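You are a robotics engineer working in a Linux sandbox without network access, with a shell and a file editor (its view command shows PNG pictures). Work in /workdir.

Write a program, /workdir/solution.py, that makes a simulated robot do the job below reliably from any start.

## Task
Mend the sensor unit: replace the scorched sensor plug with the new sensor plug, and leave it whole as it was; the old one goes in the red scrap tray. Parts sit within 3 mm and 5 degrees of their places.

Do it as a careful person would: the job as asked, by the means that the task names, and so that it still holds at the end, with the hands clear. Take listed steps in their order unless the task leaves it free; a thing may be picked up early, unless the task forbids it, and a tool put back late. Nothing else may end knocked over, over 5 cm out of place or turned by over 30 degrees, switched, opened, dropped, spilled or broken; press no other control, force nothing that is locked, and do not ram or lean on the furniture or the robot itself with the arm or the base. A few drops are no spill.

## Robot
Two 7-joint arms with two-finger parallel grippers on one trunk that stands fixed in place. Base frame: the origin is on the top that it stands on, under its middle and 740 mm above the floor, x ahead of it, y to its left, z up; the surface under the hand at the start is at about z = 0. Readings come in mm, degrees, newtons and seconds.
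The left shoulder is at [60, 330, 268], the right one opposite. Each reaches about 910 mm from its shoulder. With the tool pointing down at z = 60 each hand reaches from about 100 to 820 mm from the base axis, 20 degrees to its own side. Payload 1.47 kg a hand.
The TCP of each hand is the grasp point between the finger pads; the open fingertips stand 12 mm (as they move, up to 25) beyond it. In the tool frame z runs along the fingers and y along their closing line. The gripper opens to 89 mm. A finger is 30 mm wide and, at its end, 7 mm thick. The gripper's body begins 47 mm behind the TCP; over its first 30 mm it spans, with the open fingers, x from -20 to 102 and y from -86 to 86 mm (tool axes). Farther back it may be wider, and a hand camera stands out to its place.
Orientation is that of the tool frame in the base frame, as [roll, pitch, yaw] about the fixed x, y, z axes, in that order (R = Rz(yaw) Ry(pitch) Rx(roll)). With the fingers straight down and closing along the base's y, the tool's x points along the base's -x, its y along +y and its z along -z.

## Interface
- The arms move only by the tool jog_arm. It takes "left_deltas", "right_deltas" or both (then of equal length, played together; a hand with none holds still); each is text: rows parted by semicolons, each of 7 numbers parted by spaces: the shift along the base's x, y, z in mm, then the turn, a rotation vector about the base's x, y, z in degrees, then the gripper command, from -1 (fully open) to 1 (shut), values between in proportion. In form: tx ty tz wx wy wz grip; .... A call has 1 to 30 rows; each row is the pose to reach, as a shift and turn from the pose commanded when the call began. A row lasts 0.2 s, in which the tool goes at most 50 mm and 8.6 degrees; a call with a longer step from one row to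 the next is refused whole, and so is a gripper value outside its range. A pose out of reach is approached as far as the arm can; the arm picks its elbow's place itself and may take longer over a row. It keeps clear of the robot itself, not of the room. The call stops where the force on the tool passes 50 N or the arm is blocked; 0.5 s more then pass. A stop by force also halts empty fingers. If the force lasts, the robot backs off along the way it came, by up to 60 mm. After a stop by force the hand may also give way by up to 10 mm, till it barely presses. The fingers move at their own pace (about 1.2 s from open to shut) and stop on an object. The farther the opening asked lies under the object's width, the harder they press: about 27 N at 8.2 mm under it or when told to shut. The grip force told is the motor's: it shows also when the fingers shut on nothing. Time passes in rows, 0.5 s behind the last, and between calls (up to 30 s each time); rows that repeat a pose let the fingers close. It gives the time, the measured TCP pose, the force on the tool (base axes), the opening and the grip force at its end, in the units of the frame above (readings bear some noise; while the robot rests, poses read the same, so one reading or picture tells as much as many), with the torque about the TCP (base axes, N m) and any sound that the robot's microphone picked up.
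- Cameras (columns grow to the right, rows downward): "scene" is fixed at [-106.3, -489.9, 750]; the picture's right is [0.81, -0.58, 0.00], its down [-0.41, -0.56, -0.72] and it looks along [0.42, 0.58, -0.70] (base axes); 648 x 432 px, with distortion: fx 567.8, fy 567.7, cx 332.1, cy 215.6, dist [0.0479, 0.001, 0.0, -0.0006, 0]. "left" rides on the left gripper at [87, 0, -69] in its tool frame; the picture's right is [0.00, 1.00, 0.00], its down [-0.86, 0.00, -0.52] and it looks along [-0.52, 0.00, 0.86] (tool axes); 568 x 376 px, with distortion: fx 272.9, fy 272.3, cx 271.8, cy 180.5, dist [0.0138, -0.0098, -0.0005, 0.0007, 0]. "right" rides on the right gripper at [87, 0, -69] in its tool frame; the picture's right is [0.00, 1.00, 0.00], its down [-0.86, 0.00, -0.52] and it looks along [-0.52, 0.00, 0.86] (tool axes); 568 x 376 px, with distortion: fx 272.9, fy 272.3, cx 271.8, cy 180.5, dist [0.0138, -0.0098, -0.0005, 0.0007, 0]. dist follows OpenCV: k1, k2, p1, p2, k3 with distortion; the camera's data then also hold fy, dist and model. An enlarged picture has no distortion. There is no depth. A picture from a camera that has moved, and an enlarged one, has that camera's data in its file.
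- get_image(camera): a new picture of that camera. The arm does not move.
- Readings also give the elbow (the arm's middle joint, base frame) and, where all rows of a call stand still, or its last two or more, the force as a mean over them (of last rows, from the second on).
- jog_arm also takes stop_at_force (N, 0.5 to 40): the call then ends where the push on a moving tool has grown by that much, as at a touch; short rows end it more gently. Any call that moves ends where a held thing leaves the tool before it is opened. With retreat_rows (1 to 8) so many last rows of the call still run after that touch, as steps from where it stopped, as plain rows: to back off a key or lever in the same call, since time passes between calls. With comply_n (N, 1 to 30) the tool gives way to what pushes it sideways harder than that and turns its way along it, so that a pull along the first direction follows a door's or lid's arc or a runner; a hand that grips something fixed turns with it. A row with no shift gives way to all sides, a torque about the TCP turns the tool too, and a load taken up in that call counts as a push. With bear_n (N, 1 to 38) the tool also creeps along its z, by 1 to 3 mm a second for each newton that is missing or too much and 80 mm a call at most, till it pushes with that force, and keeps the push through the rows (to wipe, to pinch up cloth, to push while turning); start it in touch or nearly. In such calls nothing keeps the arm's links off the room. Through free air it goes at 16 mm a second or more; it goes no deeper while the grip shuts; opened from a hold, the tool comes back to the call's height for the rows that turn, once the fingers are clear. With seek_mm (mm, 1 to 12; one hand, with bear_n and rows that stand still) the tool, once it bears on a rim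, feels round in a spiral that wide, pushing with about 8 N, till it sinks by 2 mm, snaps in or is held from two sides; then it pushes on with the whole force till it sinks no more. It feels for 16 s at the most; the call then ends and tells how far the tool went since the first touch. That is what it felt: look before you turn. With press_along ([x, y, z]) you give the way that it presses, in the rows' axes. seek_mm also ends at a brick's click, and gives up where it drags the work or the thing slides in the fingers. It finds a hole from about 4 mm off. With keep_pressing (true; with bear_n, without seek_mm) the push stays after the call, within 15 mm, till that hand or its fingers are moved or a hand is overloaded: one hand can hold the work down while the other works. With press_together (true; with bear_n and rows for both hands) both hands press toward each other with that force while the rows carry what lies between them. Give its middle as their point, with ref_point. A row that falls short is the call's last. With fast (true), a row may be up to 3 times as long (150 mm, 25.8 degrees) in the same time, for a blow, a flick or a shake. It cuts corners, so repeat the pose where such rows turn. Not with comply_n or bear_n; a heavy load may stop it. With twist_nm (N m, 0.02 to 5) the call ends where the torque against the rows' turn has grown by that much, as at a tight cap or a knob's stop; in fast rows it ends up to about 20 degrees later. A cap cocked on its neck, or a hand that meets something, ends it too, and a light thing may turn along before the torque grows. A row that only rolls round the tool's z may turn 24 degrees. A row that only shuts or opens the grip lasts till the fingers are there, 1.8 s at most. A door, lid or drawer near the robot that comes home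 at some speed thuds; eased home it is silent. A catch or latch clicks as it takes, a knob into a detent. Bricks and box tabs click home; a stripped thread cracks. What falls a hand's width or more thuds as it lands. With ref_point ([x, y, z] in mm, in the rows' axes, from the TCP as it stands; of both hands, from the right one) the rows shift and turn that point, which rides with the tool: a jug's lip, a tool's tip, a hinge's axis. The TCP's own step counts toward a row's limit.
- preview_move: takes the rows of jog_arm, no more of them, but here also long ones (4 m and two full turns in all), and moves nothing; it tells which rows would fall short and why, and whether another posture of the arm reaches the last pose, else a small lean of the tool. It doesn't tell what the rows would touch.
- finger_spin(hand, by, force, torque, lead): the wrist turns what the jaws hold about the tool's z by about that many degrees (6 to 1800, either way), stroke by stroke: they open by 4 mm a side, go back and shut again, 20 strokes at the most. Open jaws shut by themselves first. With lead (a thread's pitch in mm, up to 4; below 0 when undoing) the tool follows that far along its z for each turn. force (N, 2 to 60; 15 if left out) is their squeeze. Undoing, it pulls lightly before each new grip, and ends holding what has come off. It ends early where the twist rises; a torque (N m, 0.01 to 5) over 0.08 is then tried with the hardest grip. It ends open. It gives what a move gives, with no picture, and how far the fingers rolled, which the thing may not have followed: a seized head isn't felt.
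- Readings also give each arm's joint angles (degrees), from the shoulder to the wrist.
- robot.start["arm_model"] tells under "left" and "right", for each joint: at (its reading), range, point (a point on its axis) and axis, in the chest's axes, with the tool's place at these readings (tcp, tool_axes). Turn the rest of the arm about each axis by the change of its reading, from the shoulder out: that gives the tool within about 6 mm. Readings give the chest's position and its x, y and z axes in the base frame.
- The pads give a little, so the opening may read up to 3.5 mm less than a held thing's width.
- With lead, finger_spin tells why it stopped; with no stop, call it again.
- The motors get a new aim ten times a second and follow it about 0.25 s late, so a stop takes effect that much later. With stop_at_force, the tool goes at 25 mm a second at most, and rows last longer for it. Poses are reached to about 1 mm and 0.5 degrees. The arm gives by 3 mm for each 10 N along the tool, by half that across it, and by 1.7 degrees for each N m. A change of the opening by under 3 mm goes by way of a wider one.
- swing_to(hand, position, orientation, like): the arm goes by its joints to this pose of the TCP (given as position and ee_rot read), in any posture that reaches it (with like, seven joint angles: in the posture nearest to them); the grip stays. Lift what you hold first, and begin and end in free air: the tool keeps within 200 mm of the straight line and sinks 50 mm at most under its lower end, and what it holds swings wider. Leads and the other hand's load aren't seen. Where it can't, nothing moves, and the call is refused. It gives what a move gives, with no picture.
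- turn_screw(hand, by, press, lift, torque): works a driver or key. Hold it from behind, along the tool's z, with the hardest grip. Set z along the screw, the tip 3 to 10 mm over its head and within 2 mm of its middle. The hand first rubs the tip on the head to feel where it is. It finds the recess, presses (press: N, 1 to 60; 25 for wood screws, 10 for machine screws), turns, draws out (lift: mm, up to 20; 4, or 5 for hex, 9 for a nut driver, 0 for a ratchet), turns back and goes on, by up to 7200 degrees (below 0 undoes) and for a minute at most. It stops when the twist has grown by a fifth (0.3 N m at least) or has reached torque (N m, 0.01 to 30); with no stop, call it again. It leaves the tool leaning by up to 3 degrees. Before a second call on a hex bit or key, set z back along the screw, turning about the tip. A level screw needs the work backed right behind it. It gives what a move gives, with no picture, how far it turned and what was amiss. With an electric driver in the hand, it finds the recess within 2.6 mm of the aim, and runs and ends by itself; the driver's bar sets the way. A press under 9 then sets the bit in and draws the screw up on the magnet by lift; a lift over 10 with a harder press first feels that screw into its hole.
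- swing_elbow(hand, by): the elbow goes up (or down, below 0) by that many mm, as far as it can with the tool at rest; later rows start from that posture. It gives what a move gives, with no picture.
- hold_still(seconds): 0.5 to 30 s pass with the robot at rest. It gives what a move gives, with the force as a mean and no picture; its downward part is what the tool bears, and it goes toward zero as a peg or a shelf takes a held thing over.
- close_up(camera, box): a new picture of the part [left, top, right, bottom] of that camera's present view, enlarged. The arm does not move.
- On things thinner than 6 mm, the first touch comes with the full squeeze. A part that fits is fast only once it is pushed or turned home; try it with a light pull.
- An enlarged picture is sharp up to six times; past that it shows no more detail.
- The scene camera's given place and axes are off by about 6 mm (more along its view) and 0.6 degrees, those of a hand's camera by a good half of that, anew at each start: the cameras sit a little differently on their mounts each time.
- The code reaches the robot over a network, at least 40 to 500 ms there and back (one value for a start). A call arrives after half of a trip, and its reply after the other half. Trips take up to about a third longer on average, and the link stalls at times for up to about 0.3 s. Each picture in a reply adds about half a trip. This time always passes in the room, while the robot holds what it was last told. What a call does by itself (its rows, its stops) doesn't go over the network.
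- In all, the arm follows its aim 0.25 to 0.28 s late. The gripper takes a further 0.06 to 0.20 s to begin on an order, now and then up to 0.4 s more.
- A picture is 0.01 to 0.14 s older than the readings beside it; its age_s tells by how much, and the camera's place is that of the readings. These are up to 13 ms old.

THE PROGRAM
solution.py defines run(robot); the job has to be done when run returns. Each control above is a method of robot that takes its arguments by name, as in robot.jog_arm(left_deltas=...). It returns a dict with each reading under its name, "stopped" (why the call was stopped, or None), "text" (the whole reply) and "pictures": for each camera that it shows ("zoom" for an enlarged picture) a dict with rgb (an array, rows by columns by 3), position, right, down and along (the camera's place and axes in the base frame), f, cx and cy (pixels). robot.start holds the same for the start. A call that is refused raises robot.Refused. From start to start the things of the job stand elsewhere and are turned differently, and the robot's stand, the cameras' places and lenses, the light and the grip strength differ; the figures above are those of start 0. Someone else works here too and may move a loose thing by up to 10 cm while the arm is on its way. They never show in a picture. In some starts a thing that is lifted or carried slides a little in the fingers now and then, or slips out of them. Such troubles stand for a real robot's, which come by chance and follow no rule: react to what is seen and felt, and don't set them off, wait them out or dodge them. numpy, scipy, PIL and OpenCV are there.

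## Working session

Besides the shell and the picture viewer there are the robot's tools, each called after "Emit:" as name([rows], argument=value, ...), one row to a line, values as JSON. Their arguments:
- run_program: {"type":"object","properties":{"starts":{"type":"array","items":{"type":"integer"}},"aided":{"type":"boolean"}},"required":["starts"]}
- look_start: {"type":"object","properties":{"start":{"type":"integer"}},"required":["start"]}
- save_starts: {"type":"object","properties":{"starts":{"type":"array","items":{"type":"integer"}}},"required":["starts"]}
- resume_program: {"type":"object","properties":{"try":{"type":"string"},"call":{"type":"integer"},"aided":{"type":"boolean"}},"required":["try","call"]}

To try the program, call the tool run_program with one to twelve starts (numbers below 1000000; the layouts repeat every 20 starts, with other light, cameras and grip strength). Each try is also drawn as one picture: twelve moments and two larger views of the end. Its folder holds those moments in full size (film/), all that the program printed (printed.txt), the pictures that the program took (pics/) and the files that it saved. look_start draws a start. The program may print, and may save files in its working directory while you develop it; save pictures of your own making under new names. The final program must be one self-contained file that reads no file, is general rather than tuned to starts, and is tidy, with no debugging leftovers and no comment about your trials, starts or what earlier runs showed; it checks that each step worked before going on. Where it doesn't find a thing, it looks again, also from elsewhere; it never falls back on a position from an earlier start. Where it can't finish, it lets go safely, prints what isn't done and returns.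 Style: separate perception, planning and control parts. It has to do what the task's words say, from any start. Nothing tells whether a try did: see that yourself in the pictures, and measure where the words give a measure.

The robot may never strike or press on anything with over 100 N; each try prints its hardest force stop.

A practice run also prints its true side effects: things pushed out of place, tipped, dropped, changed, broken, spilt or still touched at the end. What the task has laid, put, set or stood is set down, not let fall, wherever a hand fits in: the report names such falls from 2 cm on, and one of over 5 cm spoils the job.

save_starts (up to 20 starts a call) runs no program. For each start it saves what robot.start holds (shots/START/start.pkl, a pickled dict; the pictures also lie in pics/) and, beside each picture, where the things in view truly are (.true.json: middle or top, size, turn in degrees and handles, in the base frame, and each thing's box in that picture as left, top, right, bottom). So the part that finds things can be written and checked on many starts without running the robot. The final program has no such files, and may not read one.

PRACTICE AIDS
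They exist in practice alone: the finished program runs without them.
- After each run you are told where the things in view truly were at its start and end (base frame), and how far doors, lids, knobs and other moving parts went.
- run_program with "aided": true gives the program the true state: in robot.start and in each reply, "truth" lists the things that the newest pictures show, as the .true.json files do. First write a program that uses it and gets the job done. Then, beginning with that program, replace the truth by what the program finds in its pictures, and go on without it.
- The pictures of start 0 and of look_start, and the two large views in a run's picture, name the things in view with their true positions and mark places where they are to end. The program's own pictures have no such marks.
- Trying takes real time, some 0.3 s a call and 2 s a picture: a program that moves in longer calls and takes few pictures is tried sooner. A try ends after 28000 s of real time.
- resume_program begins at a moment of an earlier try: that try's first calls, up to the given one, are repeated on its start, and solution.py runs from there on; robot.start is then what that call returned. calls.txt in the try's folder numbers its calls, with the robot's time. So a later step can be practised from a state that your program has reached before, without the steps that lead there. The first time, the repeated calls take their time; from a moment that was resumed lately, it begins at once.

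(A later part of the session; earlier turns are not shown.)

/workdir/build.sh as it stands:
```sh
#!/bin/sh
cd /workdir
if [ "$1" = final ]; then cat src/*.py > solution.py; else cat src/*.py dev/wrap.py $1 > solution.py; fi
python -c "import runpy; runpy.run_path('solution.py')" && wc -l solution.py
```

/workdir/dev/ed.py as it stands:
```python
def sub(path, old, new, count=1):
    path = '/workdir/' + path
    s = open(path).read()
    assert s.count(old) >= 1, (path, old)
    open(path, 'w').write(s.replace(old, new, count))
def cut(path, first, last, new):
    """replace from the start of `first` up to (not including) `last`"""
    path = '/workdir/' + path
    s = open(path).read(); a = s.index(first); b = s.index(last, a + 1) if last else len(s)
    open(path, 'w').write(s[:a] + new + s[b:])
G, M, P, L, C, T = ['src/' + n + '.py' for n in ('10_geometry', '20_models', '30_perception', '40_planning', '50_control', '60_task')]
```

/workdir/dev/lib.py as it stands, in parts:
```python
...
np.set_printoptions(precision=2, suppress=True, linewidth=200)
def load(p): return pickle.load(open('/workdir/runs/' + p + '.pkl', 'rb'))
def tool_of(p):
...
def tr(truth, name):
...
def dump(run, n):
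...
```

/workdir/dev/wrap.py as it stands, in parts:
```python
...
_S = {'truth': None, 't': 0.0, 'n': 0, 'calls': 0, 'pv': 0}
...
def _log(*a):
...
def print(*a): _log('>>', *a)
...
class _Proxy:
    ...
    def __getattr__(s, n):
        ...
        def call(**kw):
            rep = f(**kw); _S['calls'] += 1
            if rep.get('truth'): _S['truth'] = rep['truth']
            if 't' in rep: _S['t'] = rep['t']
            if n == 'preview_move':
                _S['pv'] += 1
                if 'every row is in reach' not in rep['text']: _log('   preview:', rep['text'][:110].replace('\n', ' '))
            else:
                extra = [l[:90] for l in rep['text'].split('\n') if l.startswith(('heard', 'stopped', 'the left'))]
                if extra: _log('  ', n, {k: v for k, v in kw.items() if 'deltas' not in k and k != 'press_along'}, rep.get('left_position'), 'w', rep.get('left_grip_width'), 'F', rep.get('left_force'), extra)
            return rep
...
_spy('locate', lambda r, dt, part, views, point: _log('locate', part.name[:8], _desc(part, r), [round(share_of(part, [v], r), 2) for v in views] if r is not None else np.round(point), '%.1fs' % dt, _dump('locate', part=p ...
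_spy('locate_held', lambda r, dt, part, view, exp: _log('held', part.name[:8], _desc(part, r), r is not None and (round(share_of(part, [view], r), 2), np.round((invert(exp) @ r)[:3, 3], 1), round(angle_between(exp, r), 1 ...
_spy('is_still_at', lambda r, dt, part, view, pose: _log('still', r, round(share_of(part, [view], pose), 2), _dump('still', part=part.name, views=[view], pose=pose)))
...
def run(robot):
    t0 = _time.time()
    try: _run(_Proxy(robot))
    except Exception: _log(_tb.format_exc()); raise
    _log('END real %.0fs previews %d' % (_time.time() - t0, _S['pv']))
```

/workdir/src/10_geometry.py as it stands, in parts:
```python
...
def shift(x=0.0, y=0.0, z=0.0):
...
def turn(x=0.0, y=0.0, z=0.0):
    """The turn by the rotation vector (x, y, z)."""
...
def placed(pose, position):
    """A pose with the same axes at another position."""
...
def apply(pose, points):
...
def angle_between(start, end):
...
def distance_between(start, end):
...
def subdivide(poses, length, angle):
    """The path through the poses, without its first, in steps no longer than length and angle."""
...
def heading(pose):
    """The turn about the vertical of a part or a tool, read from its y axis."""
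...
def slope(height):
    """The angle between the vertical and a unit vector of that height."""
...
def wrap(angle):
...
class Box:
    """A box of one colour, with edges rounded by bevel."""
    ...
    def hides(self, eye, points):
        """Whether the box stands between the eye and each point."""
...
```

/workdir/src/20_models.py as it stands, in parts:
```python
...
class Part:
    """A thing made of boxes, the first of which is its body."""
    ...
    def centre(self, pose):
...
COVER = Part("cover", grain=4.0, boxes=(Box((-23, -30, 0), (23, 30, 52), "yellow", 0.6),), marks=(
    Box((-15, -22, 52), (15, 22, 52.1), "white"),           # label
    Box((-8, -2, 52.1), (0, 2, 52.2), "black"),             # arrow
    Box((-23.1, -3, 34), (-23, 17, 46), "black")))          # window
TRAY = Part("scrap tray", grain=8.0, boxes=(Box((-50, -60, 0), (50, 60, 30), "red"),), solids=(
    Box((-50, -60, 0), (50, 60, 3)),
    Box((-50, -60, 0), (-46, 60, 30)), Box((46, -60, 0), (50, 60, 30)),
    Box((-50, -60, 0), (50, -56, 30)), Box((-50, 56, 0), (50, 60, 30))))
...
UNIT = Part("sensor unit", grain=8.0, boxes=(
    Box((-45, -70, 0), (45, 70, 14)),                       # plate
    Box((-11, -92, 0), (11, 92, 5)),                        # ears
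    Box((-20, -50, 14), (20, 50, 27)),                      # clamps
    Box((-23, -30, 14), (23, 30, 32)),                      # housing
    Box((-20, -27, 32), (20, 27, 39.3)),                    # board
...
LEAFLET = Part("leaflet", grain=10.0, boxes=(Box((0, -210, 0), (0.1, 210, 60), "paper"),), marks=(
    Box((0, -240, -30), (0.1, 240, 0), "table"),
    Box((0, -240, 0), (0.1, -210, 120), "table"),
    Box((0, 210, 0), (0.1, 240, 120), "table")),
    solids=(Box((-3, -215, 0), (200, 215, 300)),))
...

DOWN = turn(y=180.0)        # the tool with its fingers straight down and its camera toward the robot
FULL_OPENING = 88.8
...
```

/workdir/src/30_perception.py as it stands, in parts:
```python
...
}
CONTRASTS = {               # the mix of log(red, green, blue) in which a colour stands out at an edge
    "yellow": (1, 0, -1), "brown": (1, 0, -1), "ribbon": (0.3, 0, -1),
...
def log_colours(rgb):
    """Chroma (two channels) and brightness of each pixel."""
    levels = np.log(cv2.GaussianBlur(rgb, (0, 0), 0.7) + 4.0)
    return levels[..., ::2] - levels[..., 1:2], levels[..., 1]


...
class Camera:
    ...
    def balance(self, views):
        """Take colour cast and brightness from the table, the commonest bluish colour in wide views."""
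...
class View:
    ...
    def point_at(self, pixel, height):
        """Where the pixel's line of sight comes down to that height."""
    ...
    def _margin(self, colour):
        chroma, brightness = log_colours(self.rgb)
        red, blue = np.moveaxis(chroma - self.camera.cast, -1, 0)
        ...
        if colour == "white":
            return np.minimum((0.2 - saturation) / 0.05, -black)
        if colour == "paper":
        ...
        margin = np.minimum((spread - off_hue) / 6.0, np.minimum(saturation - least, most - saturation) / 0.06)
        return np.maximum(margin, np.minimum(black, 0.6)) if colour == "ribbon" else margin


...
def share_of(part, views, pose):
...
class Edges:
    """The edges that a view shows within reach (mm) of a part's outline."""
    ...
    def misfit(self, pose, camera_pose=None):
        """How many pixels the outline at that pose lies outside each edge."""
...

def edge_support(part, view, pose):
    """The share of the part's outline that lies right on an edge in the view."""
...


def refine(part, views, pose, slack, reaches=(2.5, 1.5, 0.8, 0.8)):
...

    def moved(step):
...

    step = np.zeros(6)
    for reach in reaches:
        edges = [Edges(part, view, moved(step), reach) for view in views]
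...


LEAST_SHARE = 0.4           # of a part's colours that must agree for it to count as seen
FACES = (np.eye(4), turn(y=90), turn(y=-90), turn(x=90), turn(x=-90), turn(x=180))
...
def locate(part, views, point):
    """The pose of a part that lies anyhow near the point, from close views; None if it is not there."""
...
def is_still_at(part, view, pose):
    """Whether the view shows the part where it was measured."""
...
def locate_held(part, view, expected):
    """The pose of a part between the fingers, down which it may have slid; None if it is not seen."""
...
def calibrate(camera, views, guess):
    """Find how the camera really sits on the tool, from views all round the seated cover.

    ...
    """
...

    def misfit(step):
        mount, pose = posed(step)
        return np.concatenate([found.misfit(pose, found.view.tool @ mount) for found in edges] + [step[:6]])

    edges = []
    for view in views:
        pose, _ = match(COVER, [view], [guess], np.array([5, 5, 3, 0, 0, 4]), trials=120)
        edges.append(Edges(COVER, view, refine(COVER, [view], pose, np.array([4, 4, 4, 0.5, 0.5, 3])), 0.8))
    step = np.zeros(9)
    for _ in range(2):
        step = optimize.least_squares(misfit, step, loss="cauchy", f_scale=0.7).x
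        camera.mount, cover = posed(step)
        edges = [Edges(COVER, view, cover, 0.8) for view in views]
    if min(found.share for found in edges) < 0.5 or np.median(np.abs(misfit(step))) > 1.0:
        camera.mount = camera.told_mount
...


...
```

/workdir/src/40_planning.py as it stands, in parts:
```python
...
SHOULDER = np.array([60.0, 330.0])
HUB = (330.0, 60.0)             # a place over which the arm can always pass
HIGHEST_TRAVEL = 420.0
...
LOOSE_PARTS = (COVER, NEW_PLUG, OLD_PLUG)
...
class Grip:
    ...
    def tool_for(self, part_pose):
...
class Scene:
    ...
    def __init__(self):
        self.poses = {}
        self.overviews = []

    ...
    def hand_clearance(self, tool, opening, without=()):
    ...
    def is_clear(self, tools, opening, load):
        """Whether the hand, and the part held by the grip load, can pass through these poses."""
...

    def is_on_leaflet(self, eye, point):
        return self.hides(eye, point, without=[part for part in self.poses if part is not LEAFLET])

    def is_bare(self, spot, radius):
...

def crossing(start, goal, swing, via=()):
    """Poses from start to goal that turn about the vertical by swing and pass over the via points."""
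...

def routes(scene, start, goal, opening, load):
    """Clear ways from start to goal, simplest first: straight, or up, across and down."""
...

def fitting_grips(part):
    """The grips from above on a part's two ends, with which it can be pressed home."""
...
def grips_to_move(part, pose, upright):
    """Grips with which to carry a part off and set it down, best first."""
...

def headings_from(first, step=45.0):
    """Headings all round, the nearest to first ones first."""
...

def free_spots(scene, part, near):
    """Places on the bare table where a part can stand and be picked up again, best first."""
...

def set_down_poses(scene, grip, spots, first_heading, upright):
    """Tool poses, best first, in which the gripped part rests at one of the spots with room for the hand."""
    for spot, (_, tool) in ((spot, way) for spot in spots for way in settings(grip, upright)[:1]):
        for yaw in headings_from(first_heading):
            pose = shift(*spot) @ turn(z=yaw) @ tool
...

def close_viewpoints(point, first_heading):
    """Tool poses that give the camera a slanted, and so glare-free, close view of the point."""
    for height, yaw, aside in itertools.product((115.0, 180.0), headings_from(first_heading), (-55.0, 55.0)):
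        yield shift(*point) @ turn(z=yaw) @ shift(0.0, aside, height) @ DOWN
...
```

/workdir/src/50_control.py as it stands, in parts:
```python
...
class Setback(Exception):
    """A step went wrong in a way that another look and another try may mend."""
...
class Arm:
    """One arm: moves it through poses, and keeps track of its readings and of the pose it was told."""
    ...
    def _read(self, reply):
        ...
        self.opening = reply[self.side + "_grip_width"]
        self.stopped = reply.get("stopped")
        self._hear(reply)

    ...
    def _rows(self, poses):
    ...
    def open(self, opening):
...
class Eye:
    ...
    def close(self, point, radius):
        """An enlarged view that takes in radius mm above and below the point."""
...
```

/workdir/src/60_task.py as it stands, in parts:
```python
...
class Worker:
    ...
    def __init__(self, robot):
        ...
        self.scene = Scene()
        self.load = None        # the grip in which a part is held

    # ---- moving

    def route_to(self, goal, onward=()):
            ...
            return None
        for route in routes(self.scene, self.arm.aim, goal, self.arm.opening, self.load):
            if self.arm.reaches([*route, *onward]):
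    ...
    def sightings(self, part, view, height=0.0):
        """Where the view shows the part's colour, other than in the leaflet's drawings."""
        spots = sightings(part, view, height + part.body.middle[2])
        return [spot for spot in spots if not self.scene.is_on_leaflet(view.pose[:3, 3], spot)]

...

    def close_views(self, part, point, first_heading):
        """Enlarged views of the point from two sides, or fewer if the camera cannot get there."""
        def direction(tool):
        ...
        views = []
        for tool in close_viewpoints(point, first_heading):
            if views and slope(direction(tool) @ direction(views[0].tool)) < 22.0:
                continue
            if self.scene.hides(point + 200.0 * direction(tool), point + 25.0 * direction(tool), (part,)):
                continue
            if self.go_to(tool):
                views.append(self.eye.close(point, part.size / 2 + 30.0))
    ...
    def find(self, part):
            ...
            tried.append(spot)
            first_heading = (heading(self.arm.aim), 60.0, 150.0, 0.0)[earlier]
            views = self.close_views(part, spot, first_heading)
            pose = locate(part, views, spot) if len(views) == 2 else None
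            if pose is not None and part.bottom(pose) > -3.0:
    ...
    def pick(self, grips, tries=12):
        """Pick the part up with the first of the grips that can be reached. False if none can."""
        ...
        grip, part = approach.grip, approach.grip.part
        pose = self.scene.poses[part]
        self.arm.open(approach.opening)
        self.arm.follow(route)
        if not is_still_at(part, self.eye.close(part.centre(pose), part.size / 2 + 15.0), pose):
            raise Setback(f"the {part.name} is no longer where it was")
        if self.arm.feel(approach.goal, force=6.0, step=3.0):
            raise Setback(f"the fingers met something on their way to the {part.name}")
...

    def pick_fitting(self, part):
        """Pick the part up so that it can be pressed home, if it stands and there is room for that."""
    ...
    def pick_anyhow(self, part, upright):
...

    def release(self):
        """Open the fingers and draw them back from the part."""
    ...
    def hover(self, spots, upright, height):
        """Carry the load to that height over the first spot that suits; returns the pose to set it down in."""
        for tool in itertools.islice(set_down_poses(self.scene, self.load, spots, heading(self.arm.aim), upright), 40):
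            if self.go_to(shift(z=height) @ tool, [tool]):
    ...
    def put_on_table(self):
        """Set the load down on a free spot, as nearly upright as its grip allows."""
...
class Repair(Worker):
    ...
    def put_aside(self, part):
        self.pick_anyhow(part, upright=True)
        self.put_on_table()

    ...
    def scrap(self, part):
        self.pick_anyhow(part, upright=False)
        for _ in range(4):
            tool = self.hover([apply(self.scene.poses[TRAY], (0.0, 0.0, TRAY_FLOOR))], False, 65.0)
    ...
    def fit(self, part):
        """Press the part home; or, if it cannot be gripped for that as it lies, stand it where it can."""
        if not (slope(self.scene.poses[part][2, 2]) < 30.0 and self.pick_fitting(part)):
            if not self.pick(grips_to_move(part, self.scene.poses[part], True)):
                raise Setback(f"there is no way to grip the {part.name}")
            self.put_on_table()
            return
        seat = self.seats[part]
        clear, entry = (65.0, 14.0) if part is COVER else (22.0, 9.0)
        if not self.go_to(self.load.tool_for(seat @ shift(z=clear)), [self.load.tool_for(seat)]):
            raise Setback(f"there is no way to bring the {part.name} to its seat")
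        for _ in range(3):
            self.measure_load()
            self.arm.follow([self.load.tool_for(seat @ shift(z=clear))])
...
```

View /workdir/tmp/a.png

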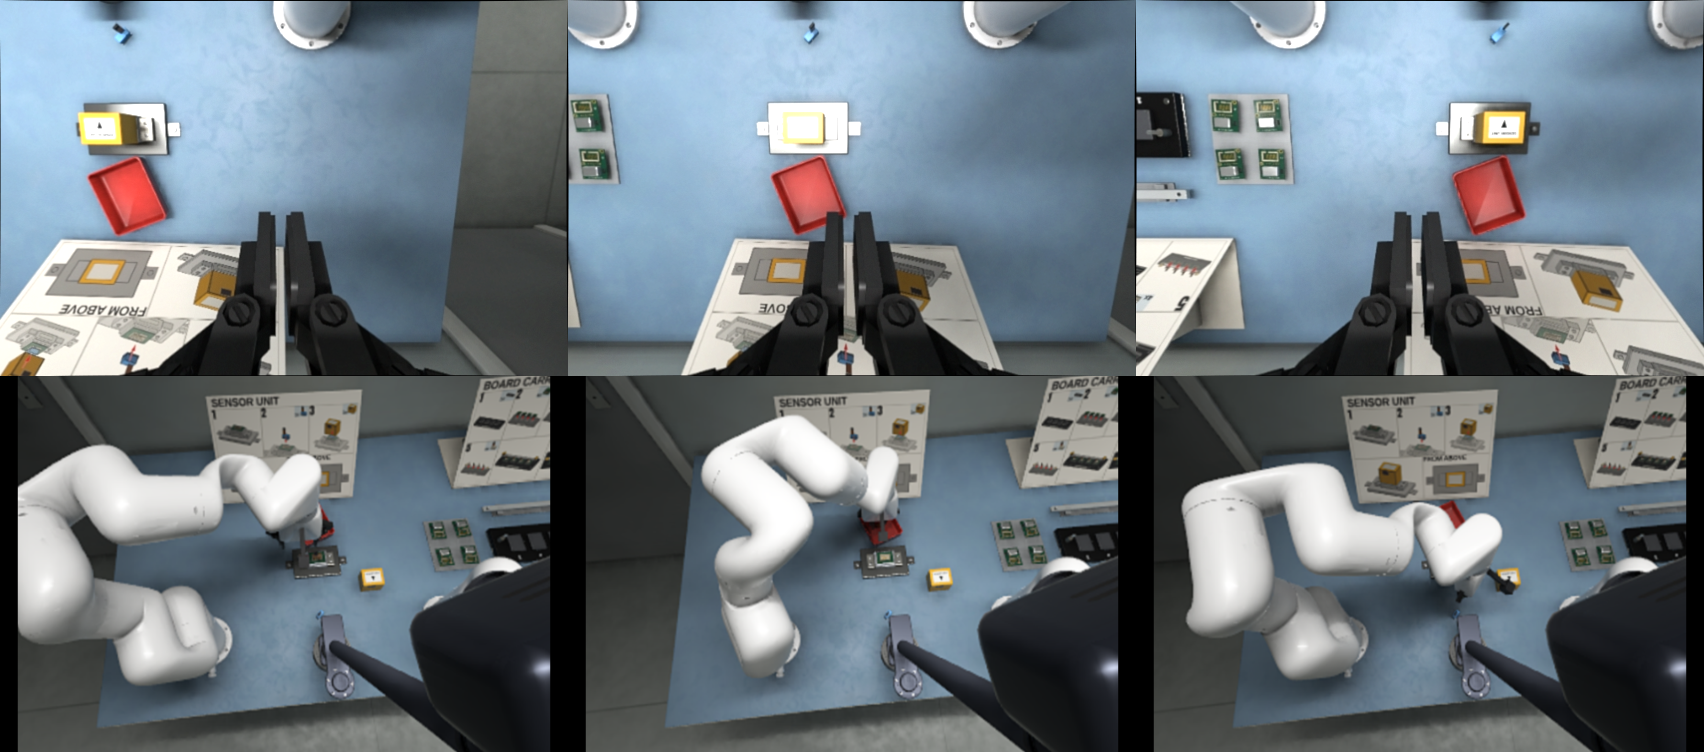

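```bash
cd /workdir && python - <<'EOF'
exec(open('/workdir/dev/lib.py').read())
d=dump('013_start9',10); a,b=d['views']
for h in (80,100,110,120,130,140):
    print(h,'a front',a.point_at(np.array([350,325.]),h),'a -y edge',a.point_at(np.array([183,200.]),h),'a +y',a.point_at(np.array([560,215.]),h),'| b front',b.point_at(np.array([60,316.]),h),'b +y top',b.point_at(np.array([120,190.]),h),'b low',b.point_at(np.array([180,180.]),h))
EOF
python - <<'EOF'
import cv2
ims=[cv2.imread('/workdir/shots/%d/pics/000_scene.png'%s) for s in (9,2,5,14)]
import numpy as np
print([i is not None and i.shape for i in ims])
cv2.imwrite('/workdir/tmp/a.png',np.hstack([cv2.resize(i[130:380,130:380],None,fx=1.6,fy=1.6) for i in ims if i is not None]))
EOF
```

```text
80 a front [92.44 13.18 80.  ] a -y edge [ 65.79 -21.01  80.  ] a +y [68.56 45.01 80.  ] | b front [91.15 -6.23 80.  ] b +y top [65.02 11.59 80.  ] b low [63.15 22.19 80.  ]
100 a front [ 77.64   3.68 100.  ] a -y edge [ 55.82 -24.33 100.  ] a +y [ 58.08  29.75 100.  ] | b front [ 77.23   7.37 100.  ] b +y top [ 55.8   21.99 100.  ] b low [ 54.27  30.68 100.  ]
110 a front [ 70.24  -1.07 110.  ] a -y edge [ 50.83 -25.98 110.  ] a +y [ 52.84  22.12 110.  ] | b front [ 70.28  14.17 110.  ] b +y top [ 51.19  27.18 110.  ] b low [ 49.83  34.92 110.  ]
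120 a front [ 62.84  -5.82 120.  ] a -y edge [ 45.84 -27.64 120.  ] a +y [ 47.61  14.49 120.  ] | b front [ 63.32  20.97 120.  ] b +y top [ 46.59  32.38 120.  ] b low [ 45.39  39.17 120.  ]
130 a front [ 55.45 -10.57 130.  ] a -y edge [ 40.85 -29.29 130.  ] a +y [ 42.37   6.86 130.  ] | b front [ 56.36  27.77 130.  ] b +y top [ 41.98  37.58 130.  ] b low [ 40.95  43.41 130.  ]
140 a front [ 48.05 -15.32 140.  ] a -y edge [ 35.87 -30.95 140.  ] a +y [ 37.13  -0.77 140.  ] | b front [ 49.4   34.57 140.  ] b +y top [ 37.37  42.78 140.  ] b low [ 36.51  47.66 140.  ]
[(432, 648, 3), (432, 648, 3), (432, 648, 3), (432, 648, 3)]
```

View /workdir/tmp/a.png

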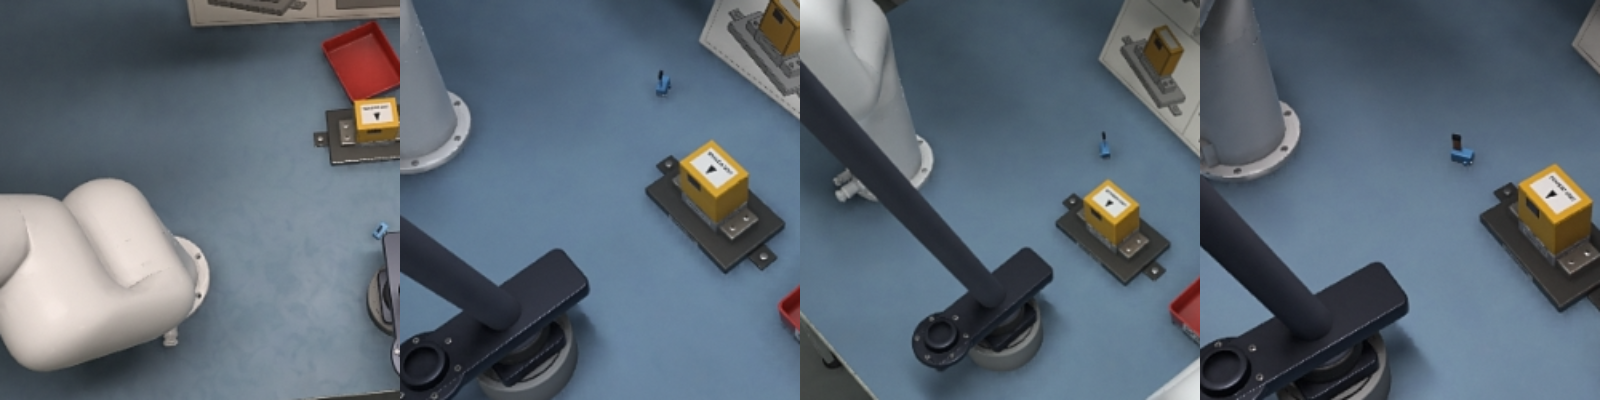

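```bash
cd /workdir && sed -n '150,162p' runs/013_start10/calls.txt | cut -c1-200; grep -n "shut" runs/013_start9/log.txt | cut -c1-120; cat > dev/e9.py <<'EOF'
def run(robot):
    r = robot.hold_still(seconds=0.5); _log(r['text'])
    a = Arm(robot, 'left')
    for goal in (shift(255,10,144)@DOWN, shift(330,60,300)@DOWN):
        rep = robot.preview_move(**a._rows([shift(z=90)@a.aim, goal])); _log(rep['text'])
    _log(robot.start.get('arm_model', {}).get('left'))
EOF
./build.sh dev/e9.py
```

```text
150 253.3 s close_up
151 256.5 s preview_move
152 258.2 s jog_arm
153 260.1 s jog_arm
154 261.5 s hold_still
155 261.9 s close_up
156 265.4 s jog_arm
157 267.7 s jog_arm
158 269.8 s jog_arm
159 270.5 s preview_move
160 271.0 s preview_move
161 272.9 s jog_arm
162 273.3 s preview_move
7:  69.8 #43 shut 60 60.3 [256.3  10.2  79.2] hd 0 tilt 0
15: 117.0 #75 shut 24 23.9 [255.2  10.6  72.3] hd -0 tilt 0
81: 365.5 #298 shut 24 24.2 [101.5  18.   33.5] hd 47 tilt 0
88: 416.7 #334 shut 60 60.0 [ 181.1 -138.8   47.9] hd -0 tilt 0
1575 solution.py
```

Emit:
resume_program(try="013_start10", call=158)

```text
start 10: the program ran to its end; ended at 265 s after 3 calls; force stops 0; side effects: none; picture: runs/014_start10/film.png
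truly, at the start (base frame, mm): new sensor plug middle [263.0, 210.0, 19.0], turned 144.0 degrees; unit cover middle [255.0, 10.0, 58.0], turned -90.0 degrees; red scrap tray top [265.0, -190.0, 3.0], turned -90.0 degrees; sensor unit leaflet middle [515.0, -42.0, 133.0], turned -96.0 degrees; red scrap tray middle [265.0, -190.0, 15.0], turned -90.0 degrees; sensor board middle [317.0, -373.0, 17.0], turned -91.0 degrees; sensor board middle [233.0, -373.0, 17.0], turned -88.0 degrees; board rest middle [275.0, -410.0, 6.0], turned -90.0 degrees; sensor board middle [317.0, -447.0, 17.0], turned -87.0 degrees
truly, at the end (base frame, mm): new sensor plug middle [254.0, 10.0, 59.0], turned -90.0 degrees; unit cover middle [472.0, 222.0, 23.0], turned -159.0 degrees; scorched sensor plug middle [262.0, -189.0, 23.0], turned -90.0 degrees; red scrap tray top [265.0, -190.0, 3.0], turned -90.0 degrees; sensor unit leaflet middle [515.0, -42.0, 133.0], turned -96.0 degrees; board carrier middle [250.0, -670.0, 31.0], turned -90.0 degrees; clamp bar middle [370.0, -670.0, 17.0], turned -90.0 degrees; sensor board middle [233.0, -447.0, 17.0], turned -93.0 degrees; sensor board middle [317.0, -447.0, 17.0], turned -87.0 degrees; bar rest middle [370.0, -670.0, 6.0], turned -90.0 degrees; board rest middle [275.0, -410.0, 6.0], turned -90.0 degrees; carrier leaflet middle [554.0, -670.0, 133.0], turned -90.0 degrees; sensor board middle [233.0, -373.0, 17.0], turned -88.0 degrees; sensor board middle [317.0, -373.0, 17.0], turned -91.0 degrees
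```

```bash
cd /workdir && cut -c1-900 runs/014_start10/log.txt; python - <<'EOF'
import pickle
d=pickle.load(open('/workdir/shots/0/start.pkl','rb'))
print(d['arm_model']['left'])
import glob,numpy as np
for s in range(20):
    try: d=pickle.load(open('/workdir/shots/%d/start.pkl'%s,'rb')); print(s,d['left_position'],d['left_joint angles'],d['left_elbow'],d['chest position'])
    except Exception as e: print(s,e)
EOF
```

```text
   0.0 #0 t: 263.9
left_position: [457.3, 287.0, 71.7]
left_ee_rot: [179.8, -0.2, -177.2]
left_force: [0.5, -1.0, -0.7]
left_mean force: [0.15, 0.08, -0.21]
left_moment: [0.0, 0.02, -0.03]
left_grip_width: 0.2
left_grip_force: 20.3
left_joint angles: [-90.3, -26.3, 97.7, 140.4, 39.6, 43.4, 159.9]
left_elbow: [113.4, 195.6, 528.2]
right_position: [247.9, -597.9, 380.8]
right_ee_rot: [-180.0, 0.0, -180.0]
right_force: [0.6, -0.2, -0.3]
right_mean force: [0.1, 0.06, -0.07]
right_moment: [-0.03, 0.01, -0.05]
right_grip_width: 88.9
right_grip_force: 0.0
right_joint angles: [62.7, -81.8, -35.2, 109.9, -54.4, 135.4, -167.9]
right_elbow: [-44.1, -594.1, 350.9]
chest position: [0.0, 0.0, 268.0]
chest axes: [[1.0, 0.0, 0.0], [0.0, 1.0, 0.0], [0.0, 0.0, 1.0]]
   0.0 #0 left hand would fall short: row 2 (row 2: the arm would meet the robot's body; short by 95.0 mm and 0.0 degrees; another posture of the arm reaches the last pose)
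   0.0 #0 left hand would fall short: row 2 (row 2: the arm would meet the robot's body; short by 9.0 mm and 0.0 degrees; another posture of the arm reaches the last pose)
   0.0 #0 {'at': [60.37, -25.52, -21.94, 116.25, -9.27, 87.67, -139.2], 'range': [[-175.0, 175.0], [-116.0, 118.0], [-175.0, 175.0], [-3.0, 181.0], [-175.0, 175.0], [-95.0, 178.0], [-175.0, 175.0]], 'point': [[60.0, 330.0, 0.0], [60.0, 330.0, 0.0], [-2.4, 439.7, 264.4], [36.4, 411.2, 285.4], [306.0, 195.1, 347.9], [306.0, 195.1, 347.9], [363.6, 145.5, 250.9]], 'axis': [[0.0, 0.0, -1.0], [0.8693, 0.4944, 0.0], [0.213, -0.3745, -0.9024], [0.6397, 0.7516, -0.161], [-0.7566, 0.6526, 0.0407], [0.6532, 0.7572, 0.0], [0.0, 0.0, 1.0]], 'slides': [False, False, False, False, False, False, False], 'tcp': [363.6, 145.5, 101.1], 'tool_axes': [[-1.0, -0.0004, 0.0], [-0.0004, 1.0, 0.0], [0.0, 0.0, -1.0]]}
{'at': [40.1, -12.34, -13.36, 117.8, -2.94, 74.24, -152.14], 'range': [[-175.0, 175.0], [-116.0, 118.0], [-175.0, 175.0], [-3.0, 181.0], [-175.0, 175.0], [-95.0, 178.0], [-175.0, 175.0]], 'point': [[60.0, 330.0, 0.0], [60.0, 330.0, 0.0], [12.1, 370.3, 286.3], [58.1, 347.5, 297.2], [370.0, 187.3, 278.6], [370.0, 187.3, 278.6], [437.2, 151.8, 181.6]], 'axis': [[0.0, 0.0, -1.0], [0.6442, 0.7649, 0.0], [0.1635, -0.1377, -0.9769], [0.454, 0.8896, -0.0494], [-0.851, 0.4494, 0.2717], [0.467, 0.8843, 0.0], [0.0, 0.0, 1.0]], 'slides': [False, False, False, False, False, False, False], 'tcp': [437.2, 151.8, 31.8], 'tool_axes': [[-1.0, -0.0004, 0.0], [-0.0004, 1.0, 0.0], [0.0, 0.0, -1.0]]}
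0 [436.9, 152.2, 299.7] [40.1, -12.3, -13.4, 117.8, -2.9, 74.2, -152.1] [57.3, 348.5, 564.1] [0.1, 0.0, 268.1]
1 [372.2, 122.1, 350.9] [60.8, -21.7, -21.7, 116.5, -7.9, 83.8, -138.6] [47.2, 393.4, 561.8] [0.0, -0.1, 267.9]
2 [406.1, 221.9, 274.9] [37.1, -23.4, -16.9, 131.0, -7.0, 71.6, -156.2] [11.9, 385.5, 558.5] [-0.0, 0.0, 268.0]
3 [385.0, 72.4, 363.6] [39.9, -12.0, -1.2, 107.4, -0.3, 84.6, -141.3] [51.2, 338.3, 565.7] [0.0, 0.1, 267.9]
4 [361.7, 149.7, 339.5] [61.5, -27.4, -23.6, 122.2, -10.7, 83.3, -138.4] [36.9, 423.1, 551.9] [0.0, 0.2, 268.0]
5 [440.4, 141.4, 284.2] [40.2, -10.5, -12.8, 118.7, -2.4, 71.6, -151.5] [65.4, 342.4, 562.0] [-0.1, 0.0, 268.0]
6 [388.2, 51.7, 321.4] [32.5, -9.6, 7.2, 111.9, 1.2, 77.7, -140.7] [61.3, 320.0, 566.3] [0.1, 0.0, 268.0]
7 [426.1, 180.2, 288.0] [39.0, -16.6, -14.8, 123.5, -4.4, 72.6, -153.8] [39.0, 365.6, 560.9] [-0.1, 0.1, 268.0]
8 [432.9, 164.2, 301.7] [39.8, -14.2, -14.0, 119.2, -3.5, 74.7, -152.9] [49.5, 355.8, 562.5] [-0.1, -0.1, 268.0]
9 [355.2, 164.5, 355.7] [61.2, -29.9, -23.4, 121.2, -11.4, 86.8, -138.7] [28.1, 433.1, 546.1] [-0.1, 0.1, 268.0]
10 [363.5, 145.5, 369.0] [60.4, -25.5, -21.9, 116.3, -9.3, 87.7, -139.2] [38.6, 408.5, 552.3] [0.0, 0.0, 268.0]
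11 [389.5, 249.7, 361.2] [83.6, -45.2, -44.0, 118.3, -29.8, 96.6, -134.4] [76.7, 513.1, 503.6] [-0.1, -0.1, 268.0]
12 [382.5, 83.1, 367.5] [42.2, -13.5, -4.1, 108.2, -1.0, 85.3, -141.7] [47.8, 348.3, 563.0] [-0.1, -0.1, 267.9]
13 [377.1, 104.9, 316.8] [49.8, -18.0, -12.3, 120.2, -3.9, 77.4, -141.0] [42.6, 370.5, 563.3] [-0.0, 0.1, 268.1]
14 [436.5, 153.9, 273.3] [39.7, -12.1, -13.4, 121.9, -3.0, 69.9, -152.3] [60.6, 346.6, 566.5] [0.0, -0.0, 267.9]
15 [427.5, 176.9, 261.0] [38.7, -15.3, -14.6, 126.9, -4.1, 68.1, -153.8] [45.9, 357.1, 563.1] [-0.1, 0.0, 268.0]
16 [560.8, 99.7, 270.7] [3.3, 15.9, 25.0, 91.4, -6.9, 74.2, -150.6] [182.6, 303.4, 535.2] [0.0, -0.0, 268.1]
17 [357.8, 159.2, 333.7] [61.7, -29.5, -24.2, 124.4, -11.7, 83.0, -138.2] [28.7, 429.2, 544.6] [0.0, -0.0, 268.0]
18 [381.1, 90.3, 298.0] [37.1, -15.1, -0.3, 121.1, -0.1, 74.0, -143.2] [40.9, 347.0, 565.6] [-0.0, -0.0, 268.0]
19 [376.6, 107.0, 299.0] [50.1, -18.3, -12.9, 123.3, -4.2, 74.6, -141.1] [42.0, 372.3, 561.9] [0.0, 0.2, 268.2]
```

```bash
cd /workdir && python - <<'EOF'
exec(open('/workdir/dev/ed.py').read())
# ---- colours
sub(P, '''    return levels[..., ::2] - levels[..., 1:2], levels[..., 1]''', '''    return levels[..., ::2] - levels[..., 1:2], levels.max(axis=-1)''')
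sub(P, '''            return np.minimum((0.2 - saturation) / 0.05, -black)''', '''            return (0.2 - saturation) / 0.05''')
# ---- quadratic priors
sub(P, '''def edge_support(''', '''def tempered(misfits, scale):
    """Misfits for a least-squares fit, with those far beyond scale (pixels) counting for little."""
    return np.sign(misfits) * scale * np.sqrt(np.log1p((misfits / scale) ** 2))


def edge_support(''')
cut(P, '''    step = np.zeros(6)
    for reach in reaches:''', '''LEAST_SHARE''', '''    def misfit(step):
        return np.concatenate([tempered(found.misfit(moved(step)), reach) for found in edges] + [step])

    step = np.zeros(6)
    for reach in reaches:
        edges = [Edges(part, view, moved(step), reach) for view in views]
        step = optimize.least_squares(misfit, step).x
    return moved(step)


''')
sub(P, '''        return np.concatenate([found.misfit(pose, found.view.tool @ mount) for found in edges] + [step[:6]])''',
 '''        return np.concatenate([tempered(found.misfit(pose, found.view.tool @ mount), 0.7) for found in edges]
                              + [step[:6]])''')
sub(P, '''optimize.least_squares(misfit, step, loss="cauchy", f_scale=0.7).x''', '''optimize.least_squares(misfit, step).x''')
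sub(P, '''np.median(np.abs(misfit(step))) > 1.0''', '''np.median(np.abs(misfit(step))) > 0.75''')
# ---- the stand
sub(M, '''DOWN = turn(y=180.0)''', '''STAND = Part("robot's stand", grain=50.0, boxes=(
    Box((-90, -50, 0), (35, 50, 60)),                       # foot of the mast
    Box((-150, -26, 60), (75, 26, 107)),                    # bracket
    Box((-50, -20, 107), (0, 20, 900)),                     # mast
    Box((0, 270, 0), (120, 390, 330)), Box((0, -390, 0), (120, -270, 330))))    # shoulders

DOWN = turn(y=180.0)''')
sub(L, '''        self.poses = {}
''', '''        self.poses = {STAND: np.eye(4)}
''')
sub(L, '''    def is_on_leaflet(self, eye, point):
        return self.hides(eye, point, without=[part for part in self.poses if part is not LEAFLET])
''', '''    def is_decoy(self, eye, point):
        """Whether what is seen toward the point is only a drawing on the leaflet or the robot's stand."""
        return self.hides(eye, point, without=set(self.poses) - {LEAFLET, STAND})
''')
sub(T, '''        """Where the view shows the part's colour, other than in the leaflet's drawings."""
''', '''        """Where the view shows something of the part's colour."""
''')
sub(T, 'is_on_leaflet', 'is_decoy')
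# ---- wrist winding
sub(L, '''def crossing(''', '''def bearing(point):
    """The direction in which a point lies from the shoulder."""
    return math.degrees(math.atan2(point[1] - SHOULDER[1], point[0] - SHOULDER[0]))


def wrist_angle(tool, near=-20.0):
    """About the angle of the wrist joint that holds the tool so; the joint cannot turn all round."""
    return near + wrap(heading(tool) - bearing(tool[:3, 3]) - 180.0 - near)


def headings_at(point, wrist):
    """Headings that the tool can take over the point, those nearest to that wrist angle first."""
    first = min(max(wrist, -140.0), 120.0)
    angles = [first + offset for offset in sorted(range(-315, 316, 45), key=abs)]
    return [angle + bearing(point) + 180.0 for angle in angles if -185.0 < angle < 150.0]


def crossing(''')
cut(L, 'def routes(', 'def fitting_grips', '''def routes(scene, start, goal, wrist, opening, load):
    """Clear ways from start to goal, simplest first: straight, or up, across and down."""
    swing = wrist_angle(goal) + bearing(goal[:3, 3]) - wrist_angle(start, wrist) - bearing(start[:3, 3])
    lowest = max(start[2, 3], goal[2, 3])
    heights = [lowest + rise for rise in (0, 12, 25, 40, 55, 75, 100, 140, 200, 280, 360)
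               if rise == 0 or lowest + rise <= HIGHEST_TRAVEL]
    for via in ((), (HUB,)):
        ends = [(start, goal)] * (not via) + [
            (placed(start, (*start[:2, 3], height)), placed(goal, (*goal[:2, 3], height))) for height in heights]
        for first, last in ends:
            across = crossing(first, last, swing, via)
            if scene.is_clear([first, *subdivide(across, 15.0, 10.0)], opening, load):
                yield [*across, goal]
                break


''')
cut(L, 'def headings_from', 'def free_spots', '')
sub(L, 'def set_down_poses(scene, grip, spots, first_heading, upright):', 'def set_down_poses(scene, grip, spots, wrist, upright):')
sub(L, 'for yaw in headings_from(first_heading):', 'for yaw in headings_at(spot, wrist):')
sub(L, 'def close_viewpoints(point, first_heading):', 'def close_viewpoints(point, wrist):')
sub(L, 'headings_from(first_heading), (-55.0', 'headings_at(point, wrist), (-55.0')
sub(C, '''        self.stopped = reply.get("stopped")
''', '''        self.wrist = reply[self.side + "_joint angles"][-1]
        self.stopped = reply.get("stopped")
''')
sub(T, 'routes(self.scene, self.arm.aim, goal, self.arm.opening, self.load)', 'routes(self.scene, self.arm.aim, goal, self.arm.wrist, self.arm.opening, self.load)')
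sub(T, 'def close_views(self, part, point, first_heading):', 'def close_views(self, part, point, wrist):')
sub(T, 'close_viewpoints(point, first_heading)', 'close_viewpoints(point, wrist)')
sub(T, '''            first_heading = (heading(self.arm.aim), 60.0, 150.0, 0.0)[earlier]
            views = self.close_views(part, spot, first_heading)
''', '''            views = self.close_views(part, spot, wrist=(self.arm.wrist, -30.0, 60.0, -120.0)[earlier])
''')
sub(T, 'spots, heading(self.arm.aim), upright), 40)', 'spots, self.arm.wrist, upright), 40)')
sub(T, '''            if self.scene.hides(point + 200.0 * direction(tool), point + 25.0 * direction(tool), (part,)):
                continue
''', '''            if not self.scene.shows(part, point, (tool @ self.eye.camera.mount)[:3, 3]):
                continue
''')
sub(L, '''    def is_decoy(''', '''    def shows(self, part, point, eye):
        """Whether the eye has a free view of a part at about that point."""
        near = point + 0.15 * (eye - point)
        return not any(self.hides(eye, near + aside, (part,)) for aside in ((9, 9, 0), (9, -9, 0), (-9, 9, 0), (-9, -9, 0)))

    def is_decoy(''')
cut(T, '''    def pick_fitting''', '''    def release''', '''    def pick_fitting(self, part, seat=None):
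        """Pick the part up by its ends, if it stands and there is room for that, also at the seat."""
        pose = self.scene.poses[part]
        grips = [grip for grip in fitting_grips(part) if slope(pose[2, 2]) < 30.0 and (
            seat is None or self.scene.hand_clearance(grip.tool_for(seat), grip.width, (*LOOSE_PARTS, UNIT)) >= 0.0)]
        return self.pick(sorted(grips, key=lambda grip: abs(wrist_angle(grip.tool_for(pose)) + 60.0)))

    def pick_to_move(self, part, upright):
        """Pick the part up in whatever way it can be set down again."""
        if not self.pick(grips_to_move(part, self.scene.poses[part], upright)):
            raise Setback(f"there is no way to grip the {part.name}")

''')
sub(T, '''        self.pick_anyhow(part, upright=True)
''', '''        if not self.pick_fitting(part):
            self.pick_to_move(part, upright=True)
''')
sub(T, '''        self.pick_anyhow(part, upright=False)
''', '''        if not self.pick_fitting(part):
            self.pick_to_move(part, upright=False)
''')
sub(T, '''        if not (slope(self.scene.poses[part][2, 2]) < 30.0 and self.pick_fitting(part)):
            if not self.pick(grips_to_move(part, self.scene.poses[part], True)):
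                raise Setback(f"there is no way to grip the {part.name}")
            self.put_on_table()
            return
        seat = self.seats[part]
''', '''        seat = self.seats[part]
        if not self.pick_fitting(part, seat):
            self.pick_to_move(part, upright=True)
            self.put_on_table()
            return
''')
sub(T, '''        if not is_still_at(part, self.eye.close(part.centre(pose), part.size / 2 + 15.0), pose):
            raise Setback(f"the {part.name} is no longer where it was")
''', '''        self.check_still_there(part)
''')
sub(T, '''        pose = self.scene.poses[part]
        self.arm.open(approach.opening)''', '''        self.arm.open(approach.opening)''')
sub(T, '''    def pick_fitting(''', '''    def check_still_there(self, part):
        """Take a last look before gripping, unless it was just that look that a new measurement has disproved."""
        pose, doubted, self.doubted = self.scene.poses[part], self.doubted, None
        if doubted is not None and distance_between(doubted, pose) < 2.0:
            return
        if not is_still_at(part, self.eye.close(part.centre(pose), part.size / 2 + 15.0), pose):
            self.doubted = pose
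            raise Setback(f"the {part.name} is no longer where it was")

    def pick_fitting(''')
sub(T, '''        self.load = None        # the grip in which a part is held
''', '''        self.load = None        # the grip in which a part is held
        self.doubted = None     # the pose at which the last look before a grip missed its part
''')
sub('dev/wrap.py', '''            if 't' in rep: _S['t'] = rep['t']
''', '''            if 't' in rep: _S['t'] = rep['t']
            if 'left_joint angles' in rep: _S.setdefault('j', []).append(rep['left_joint angles'])
''')
sub('dev/wrap.py', '''    _log('END real %.0fs previews %d' % (_time.time() - t0, _S['pv']))''', '''    j = np.array(_S.get('j', [[0] * 7]))
    _log('END real %.0fs previews %d' % (_time.time() - t0, _S['pv']), 'j3', j[:, 2].min(), j[:, 2].max(), 'j7', j[:, 6].min(), j[:, 6].max())''')
EOF
cat > dev/re.py <<'EOF'
# re-run the perception on the dumps of runs
exec(open('/workdir/dev/lib.py').read())
from multiprocessing import Pool
NAMES={COVER:'unit cover',TRAY:'red scrap tray'}
def one(run):
    out=[]; s=dump(run,1); c0=s['views'][0].camera; c0.balance(s['views'])
    for f in sorted(glob.glob('/workdir/runs/%s/[0-9]*_*.pkl'%run)):
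        n,tag=os.path.basename(f)[:-4].split('_')
        if tag not in TAGS: continue
        d=dump(run,int(n)); part=d['part']; vs=d['views']
        for v in vs: v.camera.table_brightness=c0.table_brightness; v.camera.cast=c0.cast
        t=d['truth'] and tr(d['truth'],NAMES.get(part,part.name))
        if tag=='locate': p=locate(part,vs,d['point'])
        if tag=='held': p=locate_held(part,vs[0],d['expected'])
        if tag=='calib':
            cam=vs[0].camera; cam.mount=cam.told_mount
            for v in vs: v.camera=cam
            p=calibrate(cam,vs,d['guess'])
        if tag=='still':
            out.append((tag,part.name[:5],run,n,is_still_at(part,vs[0],d['pose']),round(share_of(part,vs,d['pose']),2))); continue
        if p is None: out.append((tag,part.name[:5],run,n,None)); continue
        ref=None
        if t: e=np.round(apply(p,(0,0,26) if part is COVER else (-1,0,19))-t['centre'],1); ey=round(wrap(heading(p)-t['yaw']-90),1); el=round(slope(p[2,2])-t['tilt'],1)
        elif d['pose'] is not None: e=np.round((p-d['pose'])[:3,3],1); ey=round(angle_between(p,d['pose']),1); el=0
        else: e,ey,el=np.full(3,99.),0,0
        out.append((tag,part.name[:5],run,n,e,ey,el,[round(share_of(part,[v],p),2) for v in vs],round(np.mean([edge_support(part,v,p) for v in vs]),2)))
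    return out
TAGS=sys.argv[1].split(',')
runs=[os.path.basename(d) for pat in sys.argv[2:] for d in sorted(glob.glob('/workdir/runs/'+pat))]
with Pool(4) as pool: res=[r for o in pool.map(one,runs) for r in o]
for key in sorted({r[:2] for r in res}):
    rs=[r for r in res if r[:2]==key]; good=[r for r in rs if len(r)>6]
    if good:
        E=np.array([[*r[4],r[5],r[6]] for r in good]); sh=np.array([min(r[7]) for r in good])
        print(key,len(rs),'median',np.median(E,0),'p90',np.percentile(abs(E),90,axis=0),'share min/med',sh.min(),np.median(sh),'supp',min(r[8] for r in good))
    else: print(key,len(rs),'min share of True',min([r[5] for r in rs if r[4]]+[9]))
    for r in rs:
        if r[4] is None or r[4] is False or (len(r)>6 and (abs(r[4]).max()>1.5 or abs(r[5])>3 or abs(r[6])>3 or min(r[7])<0.5)): print('    ',*r[2:])
EOF
mv dev/re.py dev/redo.py; nproc; OMP_NUM_THREADS=1 python dev/redo.py locate,held,calib,still '013_*'
```

```text
2
('calib', 'cover') 6 median [-0.05  0.1   0.   -0.05  0.  ] p90 [0.2  0.2  0.   0.25 0.  ] share min/med 0.94 0.955 supp 0.84
('held', 'cover') 9 median [0.1 0.1 0.  0.4 0.3] p90 [0.52 0.4  0.42 0.5  0.62] share min/med 0.92 0.93 supp 0.75
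('held', 'new s') 6 median [ 0.25 -0.35  0.   -0.25  0.4 ] p90 [0.6  0.65 0.4  1.   0.55] share min/med 0.73 0.78 supp 0.67
('locate', 'cover') 28 median [ 0.  -0.1  0.1  0.   0. ] p90 [0.33 0.5  0.3  0.6  0.  ] share min/med 0.89 0.94 supp 0.66
('locate', 'new s') 24 median [-0.1  0.1  0.1 -0.1  0. ] p90 [0.3  0.4  0.5  1.14 0.  ] share min/med 0.54 0.8 supp 0.63
     013_start9 10 None
     013_start9 11 None
     013_start9 17 None
     013_start9 18 None
     013_start9 19 None
     013_start9 24 None
     013_start9 25 None
('locate', 'scorc') 12 median [0.1 0.  0.1 0.3 0. ] p90 [0.4  0.29 0.29 1.28 0.  ] share min/med 0.49 0.72 supp 0.51
     013_start27 09 [0.4 0.  0.2] 0.2 0.0 [0.49, 0.65] 0.63
('still', 'cover') 22 min share of True 0.95
     013_start10 15 False -0.7
('still', 'new s') 10 min share of True 0.13
     013_start9 13 False -0.08
     013_start9 16 False -0.08
     013_start9 21 False 0.08
     013_start9 23 False 0.08
('still', 'scorc') 6 min share of True 0.77
```

```bash
cd /workdir && python - <<'EOF'
exec(open('/workdir/dev/ed.py').read())
sub(P, '''        return np.maximum(margin, np.minimum(black, 0.6)) if colour == "ribbon" else margin
''', '''        return np.maximum(margin, np.minimum(black, WHEN_DARK.get(colour, -1.0)))
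''')
sub(P, '''CONTRASTS = {''', '''WHEN_DARK = {"ribbon": 0.6, "brown": 0.0}   # the likeness of a dark pixel to colours that may look black
CONTRASTS = {''')
EOF
OMP_NUM_THREADS=1 python dev/redo.py locate '013_*' | grep -A3 scorc; ./build.sh
```

```text
('locate', 'scorc') 12 median [0.1  0.   0.1  0.25 0.  ] p90 [0.4  0.29 0.29 1.28 0.  ] share min/med 0.68 0.81 supp 0.51
1611 solution.py
```

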